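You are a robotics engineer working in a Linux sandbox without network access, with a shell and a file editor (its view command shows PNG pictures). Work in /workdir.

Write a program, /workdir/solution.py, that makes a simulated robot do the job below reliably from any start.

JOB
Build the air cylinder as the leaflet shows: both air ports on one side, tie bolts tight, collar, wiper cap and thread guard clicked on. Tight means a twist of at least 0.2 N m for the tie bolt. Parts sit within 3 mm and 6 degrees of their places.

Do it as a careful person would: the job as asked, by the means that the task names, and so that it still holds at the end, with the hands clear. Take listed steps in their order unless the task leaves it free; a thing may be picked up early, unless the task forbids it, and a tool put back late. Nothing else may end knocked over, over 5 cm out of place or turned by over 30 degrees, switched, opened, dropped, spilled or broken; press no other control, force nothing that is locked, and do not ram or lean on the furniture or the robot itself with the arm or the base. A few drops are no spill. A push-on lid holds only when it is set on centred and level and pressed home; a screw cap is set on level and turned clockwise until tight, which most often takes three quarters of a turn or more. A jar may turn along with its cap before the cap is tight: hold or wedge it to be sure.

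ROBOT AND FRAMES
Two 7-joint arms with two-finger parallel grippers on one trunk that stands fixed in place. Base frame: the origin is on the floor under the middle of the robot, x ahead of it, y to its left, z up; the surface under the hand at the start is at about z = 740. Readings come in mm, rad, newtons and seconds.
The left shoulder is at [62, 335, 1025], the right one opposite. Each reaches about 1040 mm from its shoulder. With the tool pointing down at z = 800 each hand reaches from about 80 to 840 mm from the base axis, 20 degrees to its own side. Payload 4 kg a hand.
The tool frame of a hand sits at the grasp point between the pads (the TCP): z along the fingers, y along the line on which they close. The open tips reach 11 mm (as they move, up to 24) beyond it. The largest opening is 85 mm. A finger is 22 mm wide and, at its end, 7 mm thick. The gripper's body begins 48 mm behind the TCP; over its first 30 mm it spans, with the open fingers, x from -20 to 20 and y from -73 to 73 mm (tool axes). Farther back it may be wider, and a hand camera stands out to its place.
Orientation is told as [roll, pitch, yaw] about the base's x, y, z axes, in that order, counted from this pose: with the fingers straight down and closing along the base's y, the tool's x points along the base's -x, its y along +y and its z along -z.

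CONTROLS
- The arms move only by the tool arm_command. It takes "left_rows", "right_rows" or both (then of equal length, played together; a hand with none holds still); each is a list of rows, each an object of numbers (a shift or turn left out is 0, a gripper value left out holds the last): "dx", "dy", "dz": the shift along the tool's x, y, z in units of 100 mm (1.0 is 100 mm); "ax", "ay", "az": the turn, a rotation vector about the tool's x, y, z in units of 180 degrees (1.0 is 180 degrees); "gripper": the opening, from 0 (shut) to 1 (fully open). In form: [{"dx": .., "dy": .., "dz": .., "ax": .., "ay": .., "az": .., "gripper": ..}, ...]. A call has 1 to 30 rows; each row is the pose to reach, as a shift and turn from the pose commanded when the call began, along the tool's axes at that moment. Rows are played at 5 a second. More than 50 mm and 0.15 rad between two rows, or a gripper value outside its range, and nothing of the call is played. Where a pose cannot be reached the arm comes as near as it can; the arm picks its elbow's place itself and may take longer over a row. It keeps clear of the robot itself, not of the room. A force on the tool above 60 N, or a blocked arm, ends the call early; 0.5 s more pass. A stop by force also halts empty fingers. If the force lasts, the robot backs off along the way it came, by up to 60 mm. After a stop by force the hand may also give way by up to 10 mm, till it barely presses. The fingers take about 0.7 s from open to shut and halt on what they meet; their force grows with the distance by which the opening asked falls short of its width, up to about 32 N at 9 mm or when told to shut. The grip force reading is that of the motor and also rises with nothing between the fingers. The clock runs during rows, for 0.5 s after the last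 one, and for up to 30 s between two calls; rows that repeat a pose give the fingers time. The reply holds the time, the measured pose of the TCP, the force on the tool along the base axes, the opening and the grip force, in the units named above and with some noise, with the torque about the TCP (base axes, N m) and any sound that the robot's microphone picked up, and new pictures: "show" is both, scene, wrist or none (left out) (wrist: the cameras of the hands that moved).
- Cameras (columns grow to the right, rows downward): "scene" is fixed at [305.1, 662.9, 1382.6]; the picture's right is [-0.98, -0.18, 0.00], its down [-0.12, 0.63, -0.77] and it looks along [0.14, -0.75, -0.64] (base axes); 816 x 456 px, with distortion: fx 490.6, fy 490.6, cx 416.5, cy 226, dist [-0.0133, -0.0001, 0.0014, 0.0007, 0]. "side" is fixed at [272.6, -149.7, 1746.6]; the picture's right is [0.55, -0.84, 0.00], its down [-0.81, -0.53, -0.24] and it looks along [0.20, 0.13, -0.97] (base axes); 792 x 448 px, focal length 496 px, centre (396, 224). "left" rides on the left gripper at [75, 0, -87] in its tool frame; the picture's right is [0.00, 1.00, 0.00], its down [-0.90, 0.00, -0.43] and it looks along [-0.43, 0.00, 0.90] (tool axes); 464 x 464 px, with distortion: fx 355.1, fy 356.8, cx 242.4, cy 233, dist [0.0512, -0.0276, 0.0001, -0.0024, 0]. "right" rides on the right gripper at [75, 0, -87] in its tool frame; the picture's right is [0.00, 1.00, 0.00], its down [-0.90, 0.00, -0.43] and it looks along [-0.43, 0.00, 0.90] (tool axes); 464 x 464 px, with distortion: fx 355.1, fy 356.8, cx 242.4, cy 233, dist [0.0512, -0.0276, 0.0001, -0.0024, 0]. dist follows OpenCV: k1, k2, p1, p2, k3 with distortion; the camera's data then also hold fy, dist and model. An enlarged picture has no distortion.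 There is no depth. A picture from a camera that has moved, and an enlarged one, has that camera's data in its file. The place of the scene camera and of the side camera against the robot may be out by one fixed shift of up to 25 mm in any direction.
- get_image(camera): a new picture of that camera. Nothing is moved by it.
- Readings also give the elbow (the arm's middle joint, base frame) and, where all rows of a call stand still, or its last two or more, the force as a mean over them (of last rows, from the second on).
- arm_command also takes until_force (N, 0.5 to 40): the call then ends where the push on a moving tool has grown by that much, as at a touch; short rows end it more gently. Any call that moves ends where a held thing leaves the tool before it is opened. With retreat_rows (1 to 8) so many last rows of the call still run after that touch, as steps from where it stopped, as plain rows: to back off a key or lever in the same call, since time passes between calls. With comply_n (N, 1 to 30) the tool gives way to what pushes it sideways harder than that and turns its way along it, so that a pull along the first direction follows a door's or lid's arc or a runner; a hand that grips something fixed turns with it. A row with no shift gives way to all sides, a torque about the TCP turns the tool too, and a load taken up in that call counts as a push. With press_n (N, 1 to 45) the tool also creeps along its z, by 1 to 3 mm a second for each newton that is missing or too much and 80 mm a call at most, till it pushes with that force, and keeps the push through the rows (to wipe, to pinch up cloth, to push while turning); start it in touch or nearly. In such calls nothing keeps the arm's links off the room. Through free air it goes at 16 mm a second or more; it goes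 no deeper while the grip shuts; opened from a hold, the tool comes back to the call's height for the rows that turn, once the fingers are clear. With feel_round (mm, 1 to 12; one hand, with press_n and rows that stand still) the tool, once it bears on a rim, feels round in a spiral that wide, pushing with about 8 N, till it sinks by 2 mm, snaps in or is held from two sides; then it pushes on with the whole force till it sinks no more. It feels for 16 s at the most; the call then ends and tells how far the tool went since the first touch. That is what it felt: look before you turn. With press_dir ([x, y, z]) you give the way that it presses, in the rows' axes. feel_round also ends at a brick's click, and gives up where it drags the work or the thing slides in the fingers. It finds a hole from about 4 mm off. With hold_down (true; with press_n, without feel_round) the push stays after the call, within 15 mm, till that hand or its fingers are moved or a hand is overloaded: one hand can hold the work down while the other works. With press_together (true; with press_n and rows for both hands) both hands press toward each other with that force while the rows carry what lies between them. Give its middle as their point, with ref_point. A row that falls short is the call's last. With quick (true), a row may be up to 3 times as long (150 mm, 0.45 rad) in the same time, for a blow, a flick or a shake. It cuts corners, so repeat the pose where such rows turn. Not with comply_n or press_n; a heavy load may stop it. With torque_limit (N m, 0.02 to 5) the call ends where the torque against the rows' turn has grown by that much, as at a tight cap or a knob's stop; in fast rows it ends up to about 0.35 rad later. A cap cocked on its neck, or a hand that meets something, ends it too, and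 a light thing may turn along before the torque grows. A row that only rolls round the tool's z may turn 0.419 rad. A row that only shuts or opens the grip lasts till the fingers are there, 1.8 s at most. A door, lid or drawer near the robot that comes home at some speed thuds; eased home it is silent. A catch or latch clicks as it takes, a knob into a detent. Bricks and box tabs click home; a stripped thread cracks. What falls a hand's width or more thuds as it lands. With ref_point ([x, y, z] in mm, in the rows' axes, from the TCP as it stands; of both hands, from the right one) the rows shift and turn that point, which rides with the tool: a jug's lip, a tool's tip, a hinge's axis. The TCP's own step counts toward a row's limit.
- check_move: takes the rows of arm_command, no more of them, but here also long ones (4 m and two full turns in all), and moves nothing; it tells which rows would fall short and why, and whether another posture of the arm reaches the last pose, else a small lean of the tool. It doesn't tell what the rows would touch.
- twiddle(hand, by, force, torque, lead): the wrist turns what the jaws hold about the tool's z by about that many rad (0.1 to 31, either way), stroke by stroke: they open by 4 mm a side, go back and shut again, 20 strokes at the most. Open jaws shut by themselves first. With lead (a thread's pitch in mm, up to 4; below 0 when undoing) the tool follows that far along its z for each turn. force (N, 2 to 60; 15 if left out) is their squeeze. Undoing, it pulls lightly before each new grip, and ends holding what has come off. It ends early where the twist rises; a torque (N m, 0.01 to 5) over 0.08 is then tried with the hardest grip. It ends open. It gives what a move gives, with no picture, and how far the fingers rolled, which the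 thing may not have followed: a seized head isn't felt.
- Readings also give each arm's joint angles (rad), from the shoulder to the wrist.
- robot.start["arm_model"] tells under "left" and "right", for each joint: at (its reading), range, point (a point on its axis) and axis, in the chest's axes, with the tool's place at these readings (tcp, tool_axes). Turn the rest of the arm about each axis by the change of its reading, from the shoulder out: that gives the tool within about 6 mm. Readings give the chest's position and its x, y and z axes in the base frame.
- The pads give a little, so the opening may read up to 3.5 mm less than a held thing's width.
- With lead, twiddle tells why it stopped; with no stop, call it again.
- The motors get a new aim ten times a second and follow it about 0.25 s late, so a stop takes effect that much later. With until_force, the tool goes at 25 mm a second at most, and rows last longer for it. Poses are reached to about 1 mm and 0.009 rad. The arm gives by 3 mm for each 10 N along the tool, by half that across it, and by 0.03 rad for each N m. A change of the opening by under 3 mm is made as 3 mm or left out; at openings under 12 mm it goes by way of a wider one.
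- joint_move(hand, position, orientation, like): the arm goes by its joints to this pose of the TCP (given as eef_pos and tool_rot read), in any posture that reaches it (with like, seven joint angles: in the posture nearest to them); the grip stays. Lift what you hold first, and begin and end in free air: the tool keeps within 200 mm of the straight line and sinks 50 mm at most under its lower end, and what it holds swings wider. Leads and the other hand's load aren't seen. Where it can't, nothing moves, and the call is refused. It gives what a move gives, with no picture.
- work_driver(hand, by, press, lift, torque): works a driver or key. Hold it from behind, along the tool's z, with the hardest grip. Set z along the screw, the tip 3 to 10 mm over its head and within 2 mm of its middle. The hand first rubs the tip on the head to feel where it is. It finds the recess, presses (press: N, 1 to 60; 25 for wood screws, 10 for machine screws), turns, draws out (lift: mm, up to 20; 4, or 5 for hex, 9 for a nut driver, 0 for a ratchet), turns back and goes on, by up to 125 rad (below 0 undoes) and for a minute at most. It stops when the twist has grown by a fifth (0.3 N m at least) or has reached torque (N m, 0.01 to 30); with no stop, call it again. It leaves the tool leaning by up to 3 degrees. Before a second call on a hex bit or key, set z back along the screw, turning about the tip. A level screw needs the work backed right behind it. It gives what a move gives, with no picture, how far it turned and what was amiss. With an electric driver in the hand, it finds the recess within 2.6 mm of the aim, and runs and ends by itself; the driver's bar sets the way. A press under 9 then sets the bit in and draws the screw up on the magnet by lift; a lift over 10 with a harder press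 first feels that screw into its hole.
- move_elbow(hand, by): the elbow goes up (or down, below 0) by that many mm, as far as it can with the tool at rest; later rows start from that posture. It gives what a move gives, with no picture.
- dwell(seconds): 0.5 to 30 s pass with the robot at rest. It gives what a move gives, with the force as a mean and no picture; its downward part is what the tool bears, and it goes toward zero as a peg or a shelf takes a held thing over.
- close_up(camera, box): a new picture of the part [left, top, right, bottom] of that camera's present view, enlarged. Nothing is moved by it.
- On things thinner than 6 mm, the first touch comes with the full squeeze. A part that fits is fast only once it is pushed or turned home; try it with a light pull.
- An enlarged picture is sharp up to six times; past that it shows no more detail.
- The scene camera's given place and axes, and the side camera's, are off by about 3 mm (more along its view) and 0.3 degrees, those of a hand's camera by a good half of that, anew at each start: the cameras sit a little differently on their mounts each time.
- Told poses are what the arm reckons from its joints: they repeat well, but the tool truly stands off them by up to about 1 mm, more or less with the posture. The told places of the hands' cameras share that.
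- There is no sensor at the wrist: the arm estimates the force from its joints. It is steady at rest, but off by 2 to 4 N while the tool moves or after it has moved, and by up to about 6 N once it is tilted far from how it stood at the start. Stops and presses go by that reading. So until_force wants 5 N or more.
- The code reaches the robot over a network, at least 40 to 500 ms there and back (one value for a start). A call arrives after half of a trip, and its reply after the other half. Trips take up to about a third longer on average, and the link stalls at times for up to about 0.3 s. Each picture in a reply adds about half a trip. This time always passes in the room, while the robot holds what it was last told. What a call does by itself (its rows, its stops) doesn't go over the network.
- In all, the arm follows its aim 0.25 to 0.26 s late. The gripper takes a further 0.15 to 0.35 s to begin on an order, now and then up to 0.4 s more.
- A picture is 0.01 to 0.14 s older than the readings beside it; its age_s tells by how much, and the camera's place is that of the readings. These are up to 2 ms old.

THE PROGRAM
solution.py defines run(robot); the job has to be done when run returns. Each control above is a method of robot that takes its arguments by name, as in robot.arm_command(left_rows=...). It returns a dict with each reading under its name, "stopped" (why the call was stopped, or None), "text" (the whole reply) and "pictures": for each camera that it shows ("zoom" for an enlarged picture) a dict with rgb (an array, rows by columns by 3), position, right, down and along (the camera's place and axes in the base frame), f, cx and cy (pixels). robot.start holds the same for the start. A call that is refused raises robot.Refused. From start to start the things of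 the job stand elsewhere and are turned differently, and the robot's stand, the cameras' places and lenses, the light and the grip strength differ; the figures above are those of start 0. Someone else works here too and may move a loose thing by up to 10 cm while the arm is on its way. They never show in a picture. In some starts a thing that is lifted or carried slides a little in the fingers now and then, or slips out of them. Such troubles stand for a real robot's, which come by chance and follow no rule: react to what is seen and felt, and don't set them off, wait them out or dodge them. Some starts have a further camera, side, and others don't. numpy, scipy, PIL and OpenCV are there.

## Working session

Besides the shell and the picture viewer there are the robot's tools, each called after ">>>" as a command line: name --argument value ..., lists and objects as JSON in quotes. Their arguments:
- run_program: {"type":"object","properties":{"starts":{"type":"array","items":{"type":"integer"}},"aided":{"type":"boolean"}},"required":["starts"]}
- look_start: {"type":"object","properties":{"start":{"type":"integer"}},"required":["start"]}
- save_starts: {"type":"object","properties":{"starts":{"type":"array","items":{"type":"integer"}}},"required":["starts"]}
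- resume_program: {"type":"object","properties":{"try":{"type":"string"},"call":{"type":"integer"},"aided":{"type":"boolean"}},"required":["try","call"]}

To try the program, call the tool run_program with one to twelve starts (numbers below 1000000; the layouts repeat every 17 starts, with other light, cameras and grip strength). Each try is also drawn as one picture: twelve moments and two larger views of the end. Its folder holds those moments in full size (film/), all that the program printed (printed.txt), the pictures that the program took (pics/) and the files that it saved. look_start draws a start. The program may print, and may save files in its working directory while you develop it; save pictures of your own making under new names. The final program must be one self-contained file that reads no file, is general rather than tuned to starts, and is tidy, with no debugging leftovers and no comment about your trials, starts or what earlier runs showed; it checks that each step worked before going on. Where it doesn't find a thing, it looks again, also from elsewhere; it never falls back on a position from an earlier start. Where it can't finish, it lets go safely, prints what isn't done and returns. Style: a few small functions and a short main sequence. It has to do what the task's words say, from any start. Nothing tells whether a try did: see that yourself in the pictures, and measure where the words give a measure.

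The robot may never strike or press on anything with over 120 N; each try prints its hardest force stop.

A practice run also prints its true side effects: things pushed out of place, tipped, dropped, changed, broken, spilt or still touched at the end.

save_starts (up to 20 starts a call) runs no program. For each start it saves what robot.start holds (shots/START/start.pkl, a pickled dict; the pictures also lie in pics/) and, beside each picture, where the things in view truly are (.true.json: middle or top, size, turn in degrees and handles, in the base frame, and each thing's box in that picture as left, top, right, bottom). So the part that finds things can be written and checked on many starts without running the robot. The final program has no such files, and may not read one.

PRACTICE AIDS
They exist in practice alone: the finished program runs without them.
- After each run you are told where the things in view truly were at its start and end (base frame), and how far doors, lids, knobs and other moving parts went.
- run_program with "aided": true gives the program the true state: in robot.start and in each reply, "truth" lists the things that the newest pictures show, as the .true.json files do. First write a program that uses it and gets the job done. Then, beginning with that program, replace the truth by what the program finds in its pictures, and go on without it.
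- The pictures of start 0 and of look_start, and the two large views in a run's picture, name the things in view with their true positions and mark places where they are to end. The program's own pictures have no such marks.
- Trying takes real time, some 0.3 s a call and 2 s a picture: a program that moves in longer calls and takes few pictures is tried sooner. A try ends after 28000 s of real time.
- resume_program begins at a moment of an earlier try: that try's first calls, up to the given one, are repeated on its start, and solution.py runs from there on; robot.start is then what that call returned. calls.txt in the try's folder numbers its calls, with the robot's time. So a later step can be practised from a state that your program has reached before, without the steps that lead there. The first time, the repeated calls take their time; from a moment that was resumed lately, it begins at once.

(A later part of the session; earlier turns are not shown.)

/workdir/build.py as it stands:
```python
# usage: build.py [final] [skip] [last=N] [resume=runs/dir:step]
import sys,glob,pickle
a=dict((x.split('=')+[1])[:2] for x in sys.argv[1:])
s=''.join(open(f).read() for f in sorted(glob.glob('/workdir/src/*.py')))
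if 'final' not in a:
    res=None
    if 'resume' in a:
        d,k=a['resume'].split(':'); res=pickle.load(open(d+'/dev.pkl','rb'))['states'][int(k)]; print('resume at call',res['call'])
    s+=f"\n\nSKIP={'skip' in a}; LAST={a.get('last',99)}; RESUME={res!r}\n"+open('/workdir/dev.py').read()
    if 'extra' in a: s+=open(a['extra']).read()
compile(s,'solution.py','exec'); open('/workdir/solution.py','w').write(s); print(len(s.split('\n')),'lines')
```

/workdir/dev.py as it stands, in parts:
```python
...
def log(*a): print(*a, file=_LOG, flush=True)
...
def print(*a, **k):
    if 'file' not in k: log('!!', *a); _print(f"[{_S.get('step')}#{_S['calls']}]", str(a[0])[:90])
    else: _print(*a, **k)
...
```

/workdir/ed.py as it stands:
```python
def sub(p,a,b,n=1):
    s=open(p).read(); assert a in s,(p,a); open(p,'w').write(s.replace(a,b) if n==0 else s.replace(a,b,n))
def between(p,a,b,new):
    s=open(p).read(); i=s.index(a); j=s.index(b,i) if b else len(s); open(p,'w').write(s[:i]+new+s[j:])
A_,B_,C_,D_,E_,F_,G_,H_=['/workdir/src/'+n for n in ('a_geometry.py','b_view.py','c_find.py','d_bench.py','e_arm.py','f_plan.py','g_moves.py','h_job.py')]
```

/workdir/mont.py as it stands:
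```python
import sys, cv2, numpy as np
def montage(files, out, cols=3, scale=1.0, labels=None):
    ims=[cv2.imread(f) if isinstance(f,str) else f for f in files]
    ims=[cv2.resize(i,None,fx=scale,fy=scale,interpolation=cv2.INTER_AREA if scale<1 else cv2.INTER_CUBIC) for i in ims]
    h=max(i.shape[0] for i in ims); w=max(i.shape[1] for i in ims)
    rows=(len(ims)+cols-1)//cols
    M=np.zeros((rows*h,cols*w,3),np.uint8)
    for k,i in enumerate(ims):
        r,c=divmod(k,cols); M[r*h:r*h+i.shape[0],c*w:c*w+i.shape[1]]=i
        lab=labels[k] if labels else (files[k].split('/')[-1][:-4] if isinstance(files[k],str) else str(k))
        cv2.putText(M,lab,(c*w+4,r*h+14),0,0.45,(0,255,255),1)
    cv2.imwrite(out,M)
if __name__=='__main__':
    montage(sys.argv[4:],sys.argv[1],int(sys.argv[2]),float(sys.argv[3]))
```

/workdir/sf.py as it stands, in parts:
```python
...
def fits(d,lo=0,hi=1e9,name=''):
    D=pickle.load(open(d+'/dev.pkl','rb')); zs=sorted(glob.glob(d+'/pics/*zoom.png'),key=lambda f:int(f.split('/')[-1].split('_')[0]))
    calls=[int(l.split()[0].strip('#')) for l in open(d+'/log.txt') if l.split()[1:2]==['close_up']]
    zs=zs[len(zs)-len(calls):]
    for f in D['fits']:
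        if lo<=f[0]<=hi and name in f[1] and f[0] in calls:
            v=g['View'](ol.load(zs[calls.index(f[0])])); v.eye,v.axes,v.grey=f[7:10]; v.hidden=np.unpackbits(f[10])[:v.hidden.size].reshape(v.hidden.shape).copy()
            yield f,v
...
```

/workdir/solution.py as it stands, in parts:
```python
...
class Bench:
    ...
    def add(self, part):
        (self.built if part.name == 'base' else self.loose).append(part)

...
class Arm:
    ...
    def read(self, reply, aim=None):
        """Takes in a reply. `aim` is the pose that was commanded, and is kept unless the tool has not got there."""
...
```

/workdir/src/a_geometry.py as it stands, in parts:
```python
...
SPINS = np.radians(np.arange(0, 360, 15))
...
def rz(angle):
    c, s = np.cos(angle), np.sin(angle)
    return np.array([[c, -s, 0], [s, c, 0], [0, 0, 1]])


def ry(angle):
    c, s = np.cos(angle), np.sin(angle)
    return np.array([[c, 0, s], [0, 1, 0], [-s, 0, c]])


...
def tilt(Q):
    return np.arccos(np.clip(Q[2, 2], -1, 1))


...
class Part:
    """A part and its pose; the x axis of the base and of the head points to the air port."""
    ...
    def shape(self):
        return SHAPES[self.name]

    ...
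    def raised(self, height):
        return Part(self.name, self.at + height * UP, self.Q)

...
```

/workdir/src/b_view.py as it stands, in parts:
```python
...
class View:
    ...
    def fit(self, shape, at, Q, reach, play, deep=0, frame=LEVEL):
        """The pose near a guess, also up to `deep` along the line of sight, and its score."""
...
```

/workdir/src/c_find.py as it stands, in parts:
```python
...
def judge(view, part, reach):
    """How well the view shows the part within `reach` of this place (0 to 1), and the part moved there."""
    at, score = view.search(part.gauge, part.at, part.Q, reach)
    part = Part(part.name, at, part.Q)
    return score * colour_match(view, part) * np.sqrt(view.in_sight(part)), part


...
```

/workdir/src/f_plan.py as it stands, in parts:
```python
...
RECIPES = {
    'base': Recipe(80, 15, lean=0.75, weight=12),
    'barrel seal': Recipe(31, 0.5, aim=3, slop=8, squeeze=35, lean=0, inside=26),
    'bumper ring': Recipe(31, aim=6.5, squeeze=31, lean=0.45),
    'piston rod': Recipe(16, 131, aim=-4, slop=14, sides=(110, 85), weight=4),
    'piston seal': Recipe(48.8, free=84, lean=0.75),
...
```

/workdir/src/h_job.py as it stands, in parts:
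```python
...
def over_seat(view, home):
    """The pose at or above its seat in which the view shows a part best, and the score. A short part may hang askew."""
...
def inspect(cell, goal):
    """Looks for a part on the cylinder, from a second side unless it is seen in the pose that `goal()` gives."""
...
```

```bash
cd /workdir; python3 sf.py 046_85:191:191:step 046_87:251:251:step 046_88:187:187:step 046_92:212:212:step; for r in 85 87; do awk '/==== step 4/,/==== step 5/' runs/046_start$r/log.txt | grep -E "^(<<|>>|!!)|judged|fit step" | cut -c1-150 | tail -8; done
```

```text
7
>> inspect 
    fit stepped seal [448.75 124.95 866.52] moved [ 1.43 -3.14  2.52] rot [ -4.1  -1.2 179.8] score 0.35 col 0.47 vis 0.88
    fit stepped seal [447.4  121.63 877.29] moved [ 1.29 -4.36  3.02] rot [  0.7   5.8 -90.8] score 0.33 col 0.69 vis 0.88
    fit stepped seal [445.68 128.39 864.  ] moved [-1.27 -0.62  1.5 ] rot [   1.     2.2 -179.8] score 0.35 col 0.84 vis 0.88
<< inspect (array([-1.67, -1.02,  0.  ]), array([ 1. ,  2.2, -0.5]))
   judged 0.27 dz -1.5 col 0.83 vis 0.87
>> pick stepped seal [447.35 129.41 864.  ] left cost 17.6 lean 0.0 rise 0
    fit stepped seal [441.47 126.27 864.63] moved [-5.88 -3.14  0.63] rot [  -0.     0.  -179.8] score 0.46 col 0.99 vis 0.68
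>> inspect 
    fit stepped seal [535.63  79.41 864.18] moved [-1.4  -1.37 -1.32] rot [ -4.1  -0.2 162.1] score 0.36 col 0.55 vis 0.87
    fit stepped seal [534.37  77.47 874.12] moved [-1.15 -2.12  2.85] rot [  9.6   5.4 -91. ] score 0.30 col 0.65 vis 0.87
    fit stepped seal [536.89  80.19 862.11] moved [-0.66 -0.27  1.11] rot [ -0.3   2.7 160.5] score 0.40 col 0.80 vis 0.88
<< inspect (array([-0.76, -0.67, -1.89]), array([-0.3,  2.7, -0.2]))
   judged 0.28 dz -3.0 col 0.79 vis 0.88
>> pick stepped seal [537.65  80.86 864.  ] left cost 17.4 lean 0.0 rise 0
    fit stepped seal [531.72  77.68 864.03] moved [-5.93 -3.18  0.03] rot [  0.    0.  160.5] score 0.45 col 0.94 vis 0.70
```

View /workdir/m1.png

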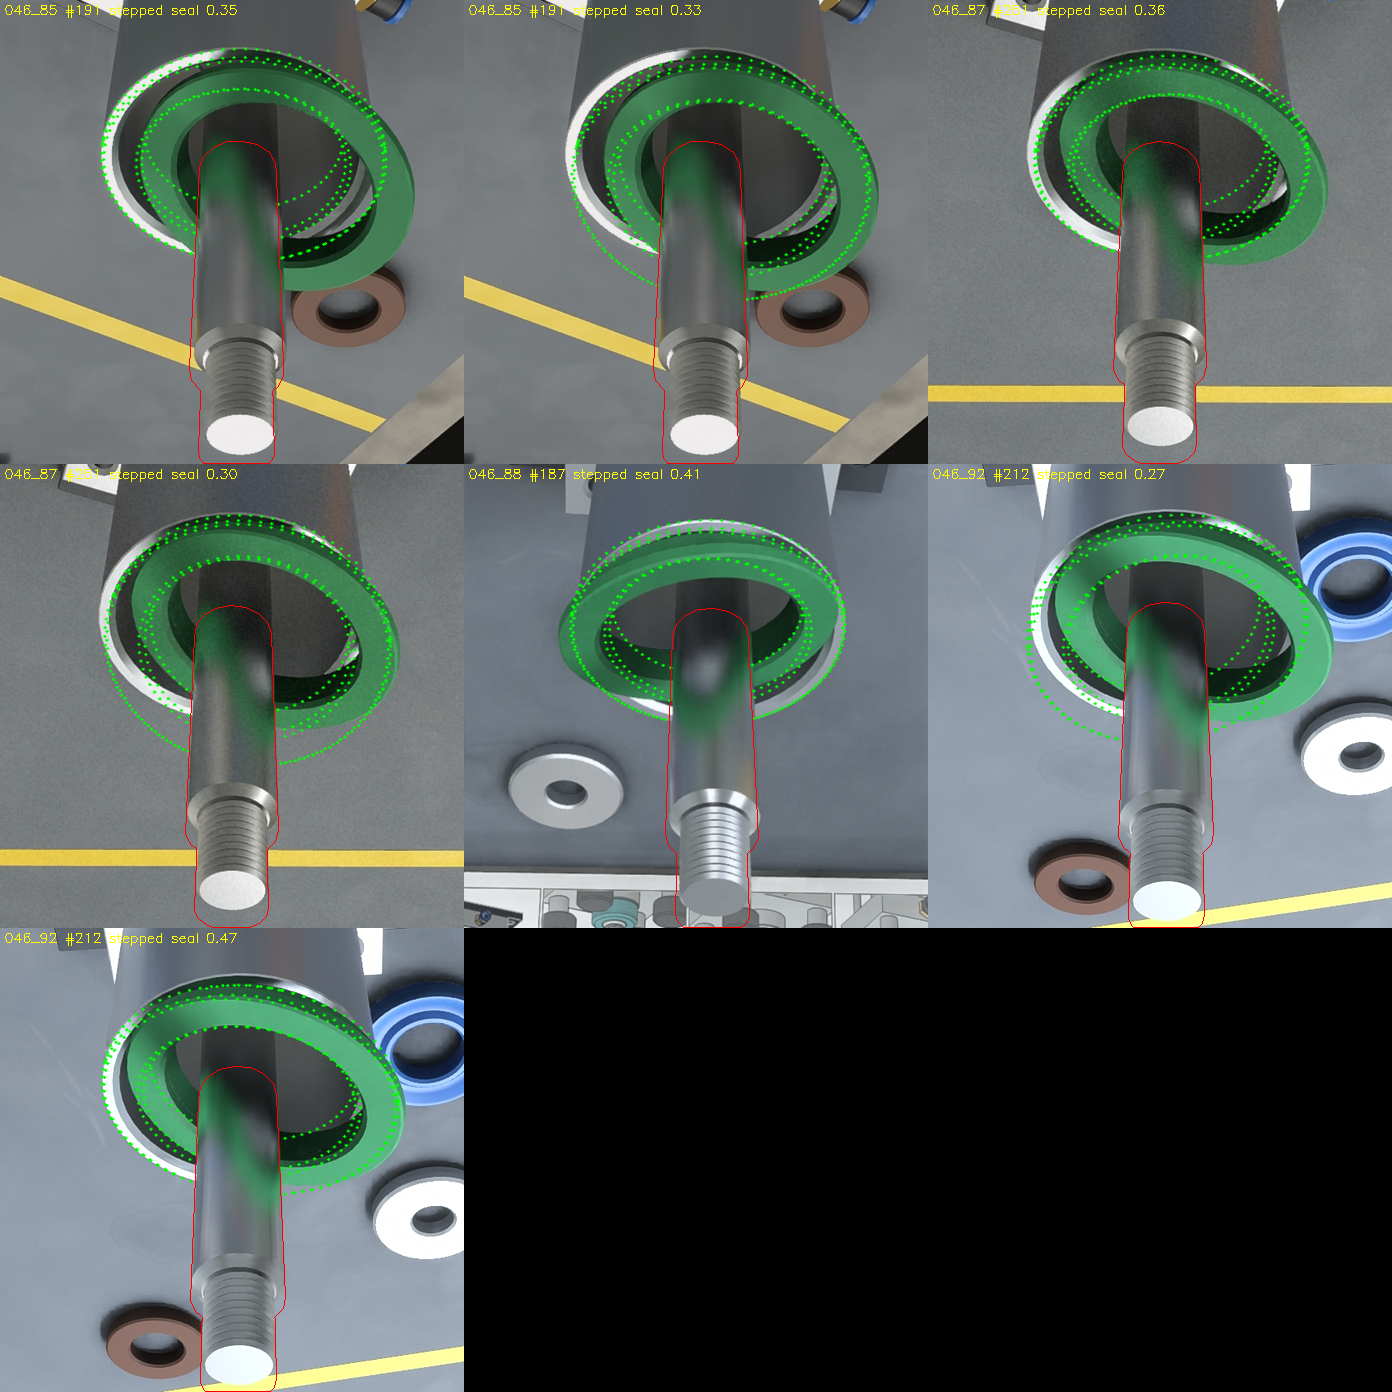

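```bash
cd /workdir; cat > t25.py <<'EOF'
import glob,re,collections,numpy as np
S=collections.defaultdict(list)
for f in sorted(glob.glob('runs/03[6-9]*/log.txt')+glob.glob('runs/040*/log.txt')):
    name=None; last=None
    for l in open(f):
        m=re.match(r"==== step \d+ (\w+) \('?([a-z ]*)",l)
        if m:
            if last and name: S[name].append(last)
            name=m.group(2) if m.group(1)=='mount' else None; last=None
        m=re.match(r"   judged ([\d.]+) dz ([-\d.]+) col ([\d.]+)",l)
        if m: last=(float(m.group(1)),float(m.group(3)))
for n,v in S.items():
    v=np.array(v); print(f'{n:14s}',len(v),'score',np.percentile(v[:,0],[0,10,25,50,90]).round(2),'col',np.percentile(v[:,1],[0,10,25,50]).round(2))
EOF
python3 t25.py; cat ol.py | head -40
```

```text
barrel seal    25 score [0.06 0.29 0.39 0.48 0.62] col [0.22 0.47 0.59 0.77]
bumper ring    25 score [0.32 0.35 0.47 0.65 0.73] col [0.45 0.49 0.68 0.85]
piston rod     25 score [0.36 0.38 0.41 0.45 0.51] col [0.64 0.7  0.74 0.78]
piston seal    50 score [0.26 0.29 0.32 0.4  0.5 ] col [0.52 0.59 0.66 0.74]
guide ring     25 score [0.43 0.47 0.51 0.53 0.55] col [0.75 0.78 0.88 0.9 ]
magnet ring    25 score [0.44 0.45 0.47 0.49 0.52] col [0.83 0.87 0.91 0.93]
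piston disc    25 score [0.37 0.49 0.52 0.55 0.6 ] col [0.54 0.8  0.82 0.9 ]
collar         25 score [0.19 0.25 0.31 0.41 0.47] col [0.35 0.5  0.59 0.83]
barrel         25 score [0.46 0.64 0.68 0.71 0.74] col [0.86 0.9  0.95 0.97]
stepped seal   22 score [0.42 0.55 0.58 0.61 0.64] col [0.95 0.95 0.97 0.98]
head           22 score [0.5  0.57 0.58 0.6  0.63] col [0.8  0.84 0.85 0.87]
tie bolt       81 score [0.54 0.58 0.6  0.62 0.68] col [0.93 0.98 0.99 1.  ]
guide bush     19 score [0.22 0.24 0.26 0.28 0.31] col [0.59 0.61 0.66 0.68]
wiper cap      19 score [0.27 0.29 0.38 0.42 0.47] col [0.5  0.58 0.78 0.84]
# offline helpers
import json,glob,os,time,numpy as np,cv2
from mont import montage
from lay import truth
np.set_printoptions(precision=2,suppress=True,linewidth=200)
def src(*names):
    g={}
    exec(compile(''.join(open(f).read() for f in sorted(glob.glob('src/*.py')) if not names or os.path.basename(f)[0] in names),'all','exec'),g); return g
def load(f):
    f=f.replace('.png','').replace('.json','')
    p={k:(np.array(v) if isinstance(v,list) else v) for k,v in json.load(open(f+'.json')).items()}
    p['rgb']=cv2.imread(f+'.png')[:,:,::-1].copy(); return p
def surveys():
    for d in sorted(glob.glob('runs/025_*')+glob.glob('runs/026_*')):
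        s=int(d.split('start')[1]); yield s,[load(f) for f in sorted(glob.glob(d+'/pics/*.png')) if '/000_' not in f]
NAMES={'cylinder base':'base','cylinder barrel':'barrel','cylinder head':'head'}
def true_parts(s):
    out=[]
    for t in truth(s%17):
        n=NAMES.get(t['name'],t['name']); c=np.array([*t['centre'][:2],t['foot_top_z'][0]],float); a=np.radians(t['yaw'])
        if n in('base','head'):
            out.append((n,c,a,t))
        else: out.append((n,c,a,t))
    return out
def draw(v,items,s=1.5):
    im=cv2.resize(v.told['rgb'][:,:,::-1],None,fx=s,fy=s,interpolation=cv2.INTER_CUBIC)
    for S,c,Q,col in items:
        P,uv,n=v.outline(S,np.array(c,float),Q)
        for u in uv: cv2.circle(im,tuple(np.round(((u+0.5)*s-0.5)*8).astype(int)),7,col,-1,cv2.LINE_AA,3)
    return im
def all_surveys():
    seen=set()
    for d in sorted(glob.glob('runs/0[2-9]*')+glob.glob('runs/[1-9]*')):
        s=int(d.split('start')[1])
        if s<17 or s in seen or int(d[5:8])<25: continue
        fs=sorted([f for f in glob.glob(d+'/pics/*.png') if '/000_' not in f],key=lambda f:int(f.split('/')[-1].split('_')[0]))[:6]
        if len(fs)==6 and not any('zoom' in f or 'scene' in f for f in fs): seen.add(s); yield s,fs
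```

```bash
cd /workdir; python3 - <<'EOF'
from ed import *
between(H_, "def over_seat(view, home):", "def inspect(", '''def over_seat(view, home):
    """The pose at or above its seat in which the view shows a part best, and the score.

    A short part may hang askew, and a wide ring may also have slid off the axis and dipped into what is below.
    """
    def settle(guesses, reach):
        part = max((judge(view, guess, reach) for guess in guesses), key=lambda t: t[0])[1]
        at, Q, _ = view.fit(part.gauge, part.at, part.Q, 1, (0.4, 0.4, 2, 0.03, 0.03, 0.03))
        sunk = home.at[2] - at[2] + part.shape.radius * tilt(Q)
        score, part = judge(view, Part(home.name, at, Q), 0)
        return score * (sunk < 2.5 + slack or tilt(Q) < 0.08), part

    slack = 8 if RECIPES[home.name].inside else 0
    found = [settle([home.raised(h) for h in np.arange(-3, 48, 1.5)], 0.7)]
    if found[0][0] < (0.4 if slack else 0.25) and home.shape.height < 20:
        heights = np.arange(-6, 10, 3) if slack else np.arange(0, 44, 3)
        found.append(settle([Part(home.name, home.at + rz(a) @ [-off, 0, h + slope * home.shape.radius], rz(a) @ ry(slope))
                             for h, off, a, slope in product(heights, range(0, slack + 1, 4), SPINS[::3], (0.15, 0.3))], 2.5))
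    return max(found, key=lambda t: t[0])


''')
EOF
cat > t26.py <<'EOF'
import sys,glob,time,numpy as np,sf
g=sf.g
def case(d,name,h):
    calls=[];step=None;ins=False
    for l in open(d+'/log.txt'):
        if l.startswith('===='): step=l
        if l.startswith('>> inspect'): ins=True
        if l.startswith('<< inspect') or l.startswith('>> pick'): ins=False
        if l.startswith('  #'): c=int(l.split()[0][1:])
        if ins and l.startswith('    fit '+name) and c not in calls: calls.append(c)
    for c in calls:
        for f,v in list(sf.fits(d,c,c,name))[:1]:
            home=g['Part'](name,np.array([*f[2][:2],740+h]),np.eye(3)); t=time.time()
            s,p=g['over_seat'](v,home)
            print(d[5:],c,name,f'{s:.2f}',(p.at-home.at).round(1),round(np.degrees(g['tilt'](p.Q))),'SEATED' if g['seated'](p,home) else '-',f'{time.time()-t:.0f}s')
for d in sorted(glob.glob('runs/046*')): case(d,'stepped seal',124)
case('runs/040_start86','stepped seal',128)
for d in sorted(glob.glob('runs/03[6-9]*')): case(d,'barrel seal',34)
EOF
python3 t26.py
```

```text
046_start85 191 stepped seal 0.61 [-7.8 -3.2  4.4] 16 - 3s
046_start85 197 stepped seal 0.63 [-7.2 -3.4  4.7] 16 - 3s
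046_start87 251 stepped seal 0.48 [-7.4 -4.7  4.3] 20 - 3s
046_start87 257 stepped seal 0.38 [-3.7 -1.7 -1.4] 9 - 3s
046_start88 187 stepped seal 0.40 [-2.3 -2.2 -0.5] 9 - 3s
046_start92 212 stepped seal 0.48 [-7.6 -3.4  4.1] 17 - 3s
046_start92 216 stepped seal 0.65 [-7.7 -1.9  4.5] 19 - 3s
046_start92 230 stepped seal 0.45 [ -9.2 -10.2  14.4] 11 - 3s
046_start92 234 stepped seal 0.63 [-10.3  -4.3   5.6] 14 - 3s
046_start92 260 stepped seal 0.45 [ -9.1 -10.5  14.3] 11 - 3s
046_start92 264 stepped seal 0.63 [-10.4  -5.2   5.6] 14 - 3s
046_start92 296 stepped seal 0.65 [-0.2 -0.5  0.6] 0 SEATED 0s
046_start92 340 stepped seal 0.03 [ 0.   0.6 -2.5] 3 SEATED 3s
046_start92 344 stepped seal 0.02 [-0.   0.1 -2.1] 3 SEATED 3s
046_start92 407 stepped seal 0.64 [-0.1  0.2 -0. ] 0 SEATED 0s
046_start92 453 stepped seal 0.36 [ -6.6 -10.5  12. ] 17 - 3s
046_start92 457 stepped seal 0.66 [-6.8 -6.   4.2] 21 - 3s
046_start92 470 stepped seal 0.46 [-7.7 -3.4  3.9] 18 - 3s
046_start92 474 stepped seal 0.66 [-7.4 -4.7  4. ] 20 - 3s
046_start92 500 stepped seal 0.46 [-8.2 -3.7  3.9] 18 - 3s
046_start92 504 stepped seal 0.65 [-7.7 -3.7  4. ] 20 - 3s
046_start92 549 stepped seal 0.61 [0.1 0.4 0.2] 0 SEATED 0s
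040_start86 525 stepped seal 0.64 [8.6 4.9 5. ] 27 - 3s
040_start86 531 stepped seal 0.59 [10.3  3.9  5.3] 27 - 3s
040_start86 545 stepped seal 0.63 [10.3  0.   6.2] 24 - 3s
040_start86 549 stepped seal 0.30 [8.6 0.6 7.3] 16 - 3s
040_start86 575 stepped seal 0.33 [ 5.9 -4.2  8.6] 16 - 3s
040_start86 581 stepped seal 0.62 [10.4  0.1  6.3] 24 - 3s
040_start86 615 stepped seal 0.58 [ 4.1 -4.   5.6] 10 - 0s
040_start86 621 stepped seal 0.59 [ 3.7 -1.4  5.7] 11 - 0s
040_start86 637 stepped seal 0.63 [ 9.8 -3.9  6.4] 16 - 3s
040_start86 641 stepped seal 0.70 [ 9.9 -4.2  6.6] 16 - 3s
040_start86 667 stepped seal 0.65 [ 8.8 -4.5  5.6] 16 - 3s
040_start86 673 stepped seal 0.62 [ 9.8 -3.9  6.3] 16 - 3s
040_start86 718 stepped seal 0.02 [ 2.5  3.6 -1.9] 6 - 2s
040_start86 724 stepped seal 0.02 [3.8 0.7 0.2] 6 - 2s
040_start86 759 stepped seal 0.12 [ 1.9 -8.3  5.4] 9 - 2s
040_start86 765 stepped seal 0.02 [5.  1.5 1.4] 7 - 2s
040_start86 800 stepped seal 0.39 [ 3.   0.1 -1. ] 7 - 2s
040_start86 806 stepped seal 0.38 [4.  2.2 7. ] 17 - 3s
040_start86 820 stepped seal 0.03 [4.5 1.7 7.3] 17 - 3s
040_start86 824 stepped seal 0.02 [ 0.8 -0.6 -2.5] 3 SEATED 3s
036_start43 86 barrel seal 0.23 [ 0.6 -0.1 -0.3] 2 SEATED 3s
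036_start45 113 barrel seal 0.58 [0.1 0.  1.3] 0 SEATED 0s
036_start48 87 barrel seal 0.22 [-0.  -0.4 -0.4] 2 SEATED 3s
037_start51 87 barrel seal 0.41 [-0.4 -0.5  0.7] 0 SEATED 0s
037_start53 92 barrel seal 0.56 [ 0.1 -0.2  1.3] 0 SEATED 0s
037_start56 106 barrel seal 0.58 [ 0.1 -0.6  0.7] 1 SEATED 0s
037_start58 117 barrel seal 0.46 [ 0.1 -0.8  0.7] 1 SEATED 0s
037_start59 94 barrel seal 0.59 [ 0.  -0.2  1.2] 0 SEATED 0s
037_start61 112 barrel seal 0.55 [-0.6 -0.4  2.8] 4 SEATED 0s
037_start61 127 barrel seal 0.60 [-0.3  0.1  1.2] 0 SEATED 0s
037_start63 95 barrel seal 0.59 [ 0.1 -0.1  1.1] 0 SEATED 0s
037_start66 95 barrel seal 0.64 [-0.2 -0.   1.6] 0 SEATED 0s
039_start74 132 barrel seal 0.58 [0.1 0.1 1.2] 1 SEATED 0s
039_start78 112 barrel seal 0.50 [0.  0.4 0.8] 0 SEATED 0s
039_start79 87 barrel seal 0.26 [ 0.1 -0.  -0.8] 2 SEATED 2s
039_start80 95 barrel seal 0.58 [-0.1 -0.1  1.2] 0 SEATED 0s
039_start81 91 barrel seal 0.46 [-0.1  0.3  1. ] 0 SEATED 0s
039_start82 87 barrel seal 0.38 [-0.3 -0.2  1.3] 0 SEATED 2s
039_start83 94 barrel seal 0.51 [-0.1 -0.6  0.8] 1 SEATED 0s
039_start84 130 barrel seal 0.00 [ -0.1   1.7 -11. ] 8 - 2s
039_start84 135 barrel seal 0.01 [ 0.7  0.2 40.5] 3 - 2s
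039_start84 171 barrel seal 0.64 [-0.1  0.2  1. ] 0 SEATED 0s
```

```bash
cd /workdir; python3 build.py final; python3 -m pyflakes solution.py 2>&1 | head; awk 'length>130 {print FILENAME": "FNR": "length}' src/*.py; awk '{if(length>120)n++} END{print n, "lines >120 of", NR}' solution.py; time python3 t4.py 2>&1 | tail -20 | cut -c1-200
```

```text
1794 lines
python3.13: No module named pyflakes
src/c_find.py: 114: 139
src/c_find.py: 175: 133
src/e_arm.py: 20: 137
src/f_plan.py: 190: 131
src/f_plan.py: 225: 140
src/g_moves.py: 140: 134
src/g_moves.py: 184: 133
55 lines >120 of 1793
L0 base [447. 127.] rem 0 sea:l1.3 rin:l1.3/0.15 rod:r1.8/0.15 sea:r3.8/0.75 rin:r4.4/0.75 rin:l3.0/0.75 sea:r3.9/0.75 dis:l1.9/0.07 col:l1.2 bar:l0.8 sea:l4.6 hea:r2.5/0.07 bol:l1.3/0.07 bol:l2.0/0.1
L1 base [450.  60.] rem 0 sea:r0.8 rin:l1.2/0.15 rod:r1.3/0.07 sea:r3.4/0.75 rin:r4.0/0.75 rin:l3.0/0.75 sea:r3.0/0.75 dis:l1.8 col:r2.3/0.30 bar:l0.8 sea:l4.6 hea:r1.5/0.07 bol:r0.8/0.07 bol:r1.4/0.1
L2 base [539.  83.] rem 13 sea:r1.2 rin:r1.2 rod:r2.5/0.52 sea:l3.1/0.75 rin:r3.0/0.75 rin:l3.9/0.75 sea:r3.4/0.75 dis:l1.2 col:r1.6/0.07 bar:l0.7 sea:l5.3 hea:r1.1/0.07 bol:r1.6/0.15 bol:l2.6/0.45 bo
L3 base [517.  12.] rem 0 sea:r1.3 rin:l0.6 rod:r0.7 sea:r3.0/0.75 rin:r3.0/0.75 rin:r3.9/0.75 sea:r3.0/0.75 dis:r1.6/0.15 col:r2.0/0.30 bar:l0.9 sea:l4.5 hea:r2.0/0.30 bol:r1.4/0.07 bol:r2.0/0.15 bol
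L4 base [520.  95.] rem 7 sea:r0.8 rin:l1.1/0.15 rod:r1.1/0.15 sea:r3.4/0.75 rin:r3.1/0.75 rin:l3.0/0.75 sea:r3.4/0.75 dis:r1.7 col:r1.8/0.15 bar:l0.7 sea:l5.1 hea:r1.8/0.30 bol:r1.0/0.15 bol:l1.6/0.0
L5 base [604.  71.] rem 56 sea:r2.0 rin:l1.2 rod:r1.3/0.07 sea:r3.3/0.75 rin:l5.7/0.60 rin:l3.0/0.75 sea:r3.3/0.75 dis:r1.5/0.15 col:r1.8/0.15 bar:l1.9/0.30 sea:l4.6 hea:r2.6/0.45 bol:r2.5/0.45 bol:r3
L6 base [ 622. -230.] rem 174 MOVE [532.  86.] 2.5 sea:r2.3 rin:l1.1/0.07 rod:r2.9/0.43 sea:r3.0/0.75 rin:r5.9/0.75 rin:l3.4/0.75 sea:l3.1/0.75 dis:l1.7/0.15 col:r1.1 bar:l1.3 sea:r4.7 hea:l0.8 bol:r1
L7 base [623. -31.] rem 131 MOVE [542. -62.] 2.0 sea:r1.2 rin:l1.0 rod:r0.8/0.07 sea:l3.4/0.75 rin:r3.4/0.75 rin:l3.2/0.75 sea:l5.9/0.60 dis:r1.0 col:r1.5/0.07 bar:l1.5/0.15 sea:l4.5 hea:r0.8 bol:r1.7
L8 base [411. -32.] rem 0 sea:r1.7 rin:r1.6/0.30 rod:r0.5 sea:l3.8/0.75 rin:r5.2/0.75 rin:l3.1/0.75 sea:r5.1/0.60 dis:r2.9/0.07 col:r2.2/0.30 bar:r0.7 sea:l5.4 hea:r1.6/0.15 bol:r0.6 bol:r0.7/0.07 bol
L10 base [710.  31.] rem 439 MOVE [638.  15.] 6.0 sea:r1.9 rin:r0.8/0.07 rod:r1.3/0.07 sea:r3.0/0.75 rin:r3.0/0.75 rin:l3.4/0.75 sea:l3.0/0.75 dis:r1.6/0.07 col:l1.3/0.07 bar:l1.2/0.15 sea:l3.1 hea:r5
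L12 base [ 499. -123.] rem 10 sea:r1.7 rin:r1.1/0.07 rod:r2.4/0.45 sea:r3.0/0.75 rin:r3.3/0.60 rin:l3.0/0.75 sea:r3.4/0.75 dis:r10.6/0.07 col:r1.1 bar:l1.5/0.15 sea:l4.5 hea:r0.8 bol:r1.3 bol:r1.3 bol
L13 base [536.  19.] rem 0 sea:r1.2 rin:r0.6 rod:r2.0/0.30 sea:l3.0/0.75 rin:r3.0/0.75 rin:l3.5/0.75 sea:l3.5/0.75 dis:r2.2 col:l1.5 bar:l0.9 sea:l4.5 hea:r0.9 bol:r1.5/0.15 bol:r2.5/0.15 bol:r2.3/0.3
L15 base [558.  30.] rem 0 sea:r1.5 rin:r0.9/0.07 rod:r1.0/0.15 sea:r3.6/0.75 rin:r3.9/0.75 rin:l3.4/0.75 sea:l7.9/0.75 dis:l1.7/0.15 col:l1.1 bar:l0.8 sea:l5.4 hea:r0.9 bol:r1.5/0.15 bol:l3.5/0.60 bo
L16 base [554. -17.] rem 0 sea:r0.9 rin:l1.2/0.07 rod:NONE[ 724. -405.][aside 3.4/0.28 [489. 165.] then 3.0] sea:l3.1/0.75 rin:r3.5/0.60 rin:l3.0/0.75 sea:r3.1/0.60 dis:r1.8/0.30 col:r2.1/0.07 bar:l1.
real	0m54.537s
user	1m38.317s
sys	0m3.446s
```

```bash
cd /workdir; python3 - <<'EOF'
import ast,re,collections
s=open('solution.py').read(); t=ast.parse(s)
words=collections.Counter(re.findall(r'[A-Za-z_]\w*',s))
defs=set()
for n in ast.walk(t):
    if isinstance(n,(ast.FunctionDef,ast.ClassDef)): defs.add(n.name)
    if isinstance(n,ast.Name) and isinstance(n.ctx,ast.Store): defs.add(n.id)
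    if isinstance(n,ast.Attribute) and isinstance(n.ctx,ast.Store): defs.add(n.attr)
    if isinstance(n,ast.alias): defs.add(n.asname or n.name)
print([d for d in defs if words[d]<2])
for f in ast.walk(t):
    if isinstance(f,ast.FunctionDef):
        st={n.id for n in ast.walk(f) if isinstance(n,ast.Name) and isinstance(n.ctx,ast.Store)}|{a.arg for a in f.args.args}
        ld={n.id for n in ast.walk(f) if isinstance(n,ast.Name) and isinstance(n.ctx,ast.Load)}
        if st-ld-{'_','self'}: print(f.name,st-ld-{'_','self'})
EOF
awk 'length>124 {print FILENAME":"FNR": "$0}' src/*.py
```

```text
['run']
tighten {'attempt'}
src/a_geometry.py:149: KNOB = Shape([(0, 133), (7.2, 133), (7.2, 147), (12.65, 147), (12.65, 159.1), (11.45, 160.2), (0, 160.2)], (0, 11.4, 160), METAL,
src/a_geometry.py:162:     'piston rod': Shape([(0, 0), (7, 0), (8, 1), (8, 24), (24, 24), (24, 28.5), (23.5, 29), (12, 29), (12, 64), (10.5, 65.5),
src/a_geometry.py:172:     'stepped seal': Shape([(20.5, 0), (23, 0), (24.5, 1.5), (24.5, 6), (28.5, 6), (28.5, 8.5), (28, 9), (21.5, 9), (20.5, 8)],
src/b_view.py:95:             self.plans = {height: (x, y, uv, edge_field(cv2.remap(self.rgb, uv[..., 0], uv[..., 1], cv2.INTER_LINEAR), 0.8))}
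src/c_find.py:114:         return (view.sample(view.field(1.0), view.project(at[:, None] + P[:, :1] * way[:, None] + P[:, 1:] * axis[:, None])) * course).real
src/c_find.py:135:         k, station, offset = np.array(list(product(range(len(axes)), np.arange(low, high, 3), np.linspace(-shaft, shaft, 5)))).T
src/c_find.py:175:         for yaw, spin in product(np.linspace(0, 2 * np.pi, max(1, int(24 * np.sin(slope))), False), SPINS[:6 if shape.plate else 1]):
src/d_bench.py:25:         self.maps = [(cv2.erode if m < 0 else cv2.dilate)(top, cv2.getStructuringElement(cv2.MORPH_ELLIPSE, (abs(m) + 1,) * 2))
src/d_bench.py:34:         return self.CELL * cv2.distanceTransform((self.maps[1] <= TABLE).astype(np.uint8), cv2.DIST_L2, 5).take(self.cells(P))
src/d_bench.py:39:         return np.array([(top.take(cells) + np.minimum(m, slack) - P[..., 2]).max(-1) for m, top in zip(MARGINS, self.maps)])
src/d_bench.py:82:             ((-26, 26), (-43, 38), (0, RAILS - 1)), ((-340, 335), (-465, -436), (0, 0.1)), ((-500, -310), (-460, 900), (0, 0.1)),
src/d_bench.py:170:         found = [(score, part) for score, part in settled(views, guesses) if np.vstack(part.solids())[:, 2].min() > TABLE - 6]
src/e_arm.py:20:     finger = ((11, w + inset, w + 8, end - 14, end), (11, w + inset, w + 13, end - 38, end - 14), (18, w + inset, w + 30, -48, end - 36),
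src/e_arm.py:81:         """Zero for a comfortable pose, more near the arm's limits and where it has had a mishap, infinite beyond the limits."""
src/f_plan.py:94:         found = [(0, Part(name, grasp.at + [0, side * recipe.wall, 0], grasp.Q)) for (_, grasp), side in product(found, (-1, 1))]
src/f_plan.py:177:             best = Plan(cost, arm, recipe, Part(part.name, grasp.at, grasp.Q @ spins[i].T), spins[j] @ spins[i].T, rise[j, 0])
src/f_plan.py:182:     """The cost, the arm and the tool pose of the best view of a point, preferably from elsewhere than some earlier views."""
src/f_plan.py:190:     costs = np.array([effort(arm, relief, at, R, cloud(OPEN, OPEN)) + liking + 4 * in_way + cell.change_over(arm) for arm in arms])
src/f_plan.py:206:     costs = np.where(room > 8, 60 / room.clip(1, 70) + remoteness(cell, places) / 15 + gap(places, [450, 0, 0]) / 300, np.inf)
src/f_plan.py:225:     poses += [(6 + 4 * slant ** 2 + 3 * np.cos(yaw), rz(yaw) @ ry(slant)) for slant, yaw in product(slants, SPINS[::6]) if not part.upright]
src/g_moves.py:140:     parts = [p for p in cell.bench.built + cell.bench.loose if p.name in ('base', 'head', 'piston disc', 'guide ring', 'magnet ring')]
src/g_moves.py:184:         end, score = view.search(THREAD, *swung(view.eye + sight * ((at - view.eye) @ Q[:, 2]) / (sight @ Q[:, 2])), 7, GRIP_ON_KNOB)
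src/g_moves.py:192:     """Measures where a held bolt points to. Its tip is seen against three backgrounds, so that their edges don't mislead."""
src/g_moves.py:216:     outward = part.Q[:, 2] * np.sign(part.Q[2, 2]) if recipe.inside or recipe.wall else UP  # a bore is entered along its axis
src/h_job.py:46:                              for h, off, a, slope in product(heights, range(0, slack + 1, 4), SPINS[::3], (0.15, 0.3))], 2.5))
src/h_job.py:105:         plan, part = best_plan(cell, [astray] if astray else [part for part in bench.loose if part.name == name], goal(), entry)
src/h_job.py:155:     costs = np.array([effort(arm, relief, at, R, cloud(38, 24.6), 30) + arm.strain(at, rz(1.3) @ R) + arm.strain(at, rz(-1.3) @ R)
```

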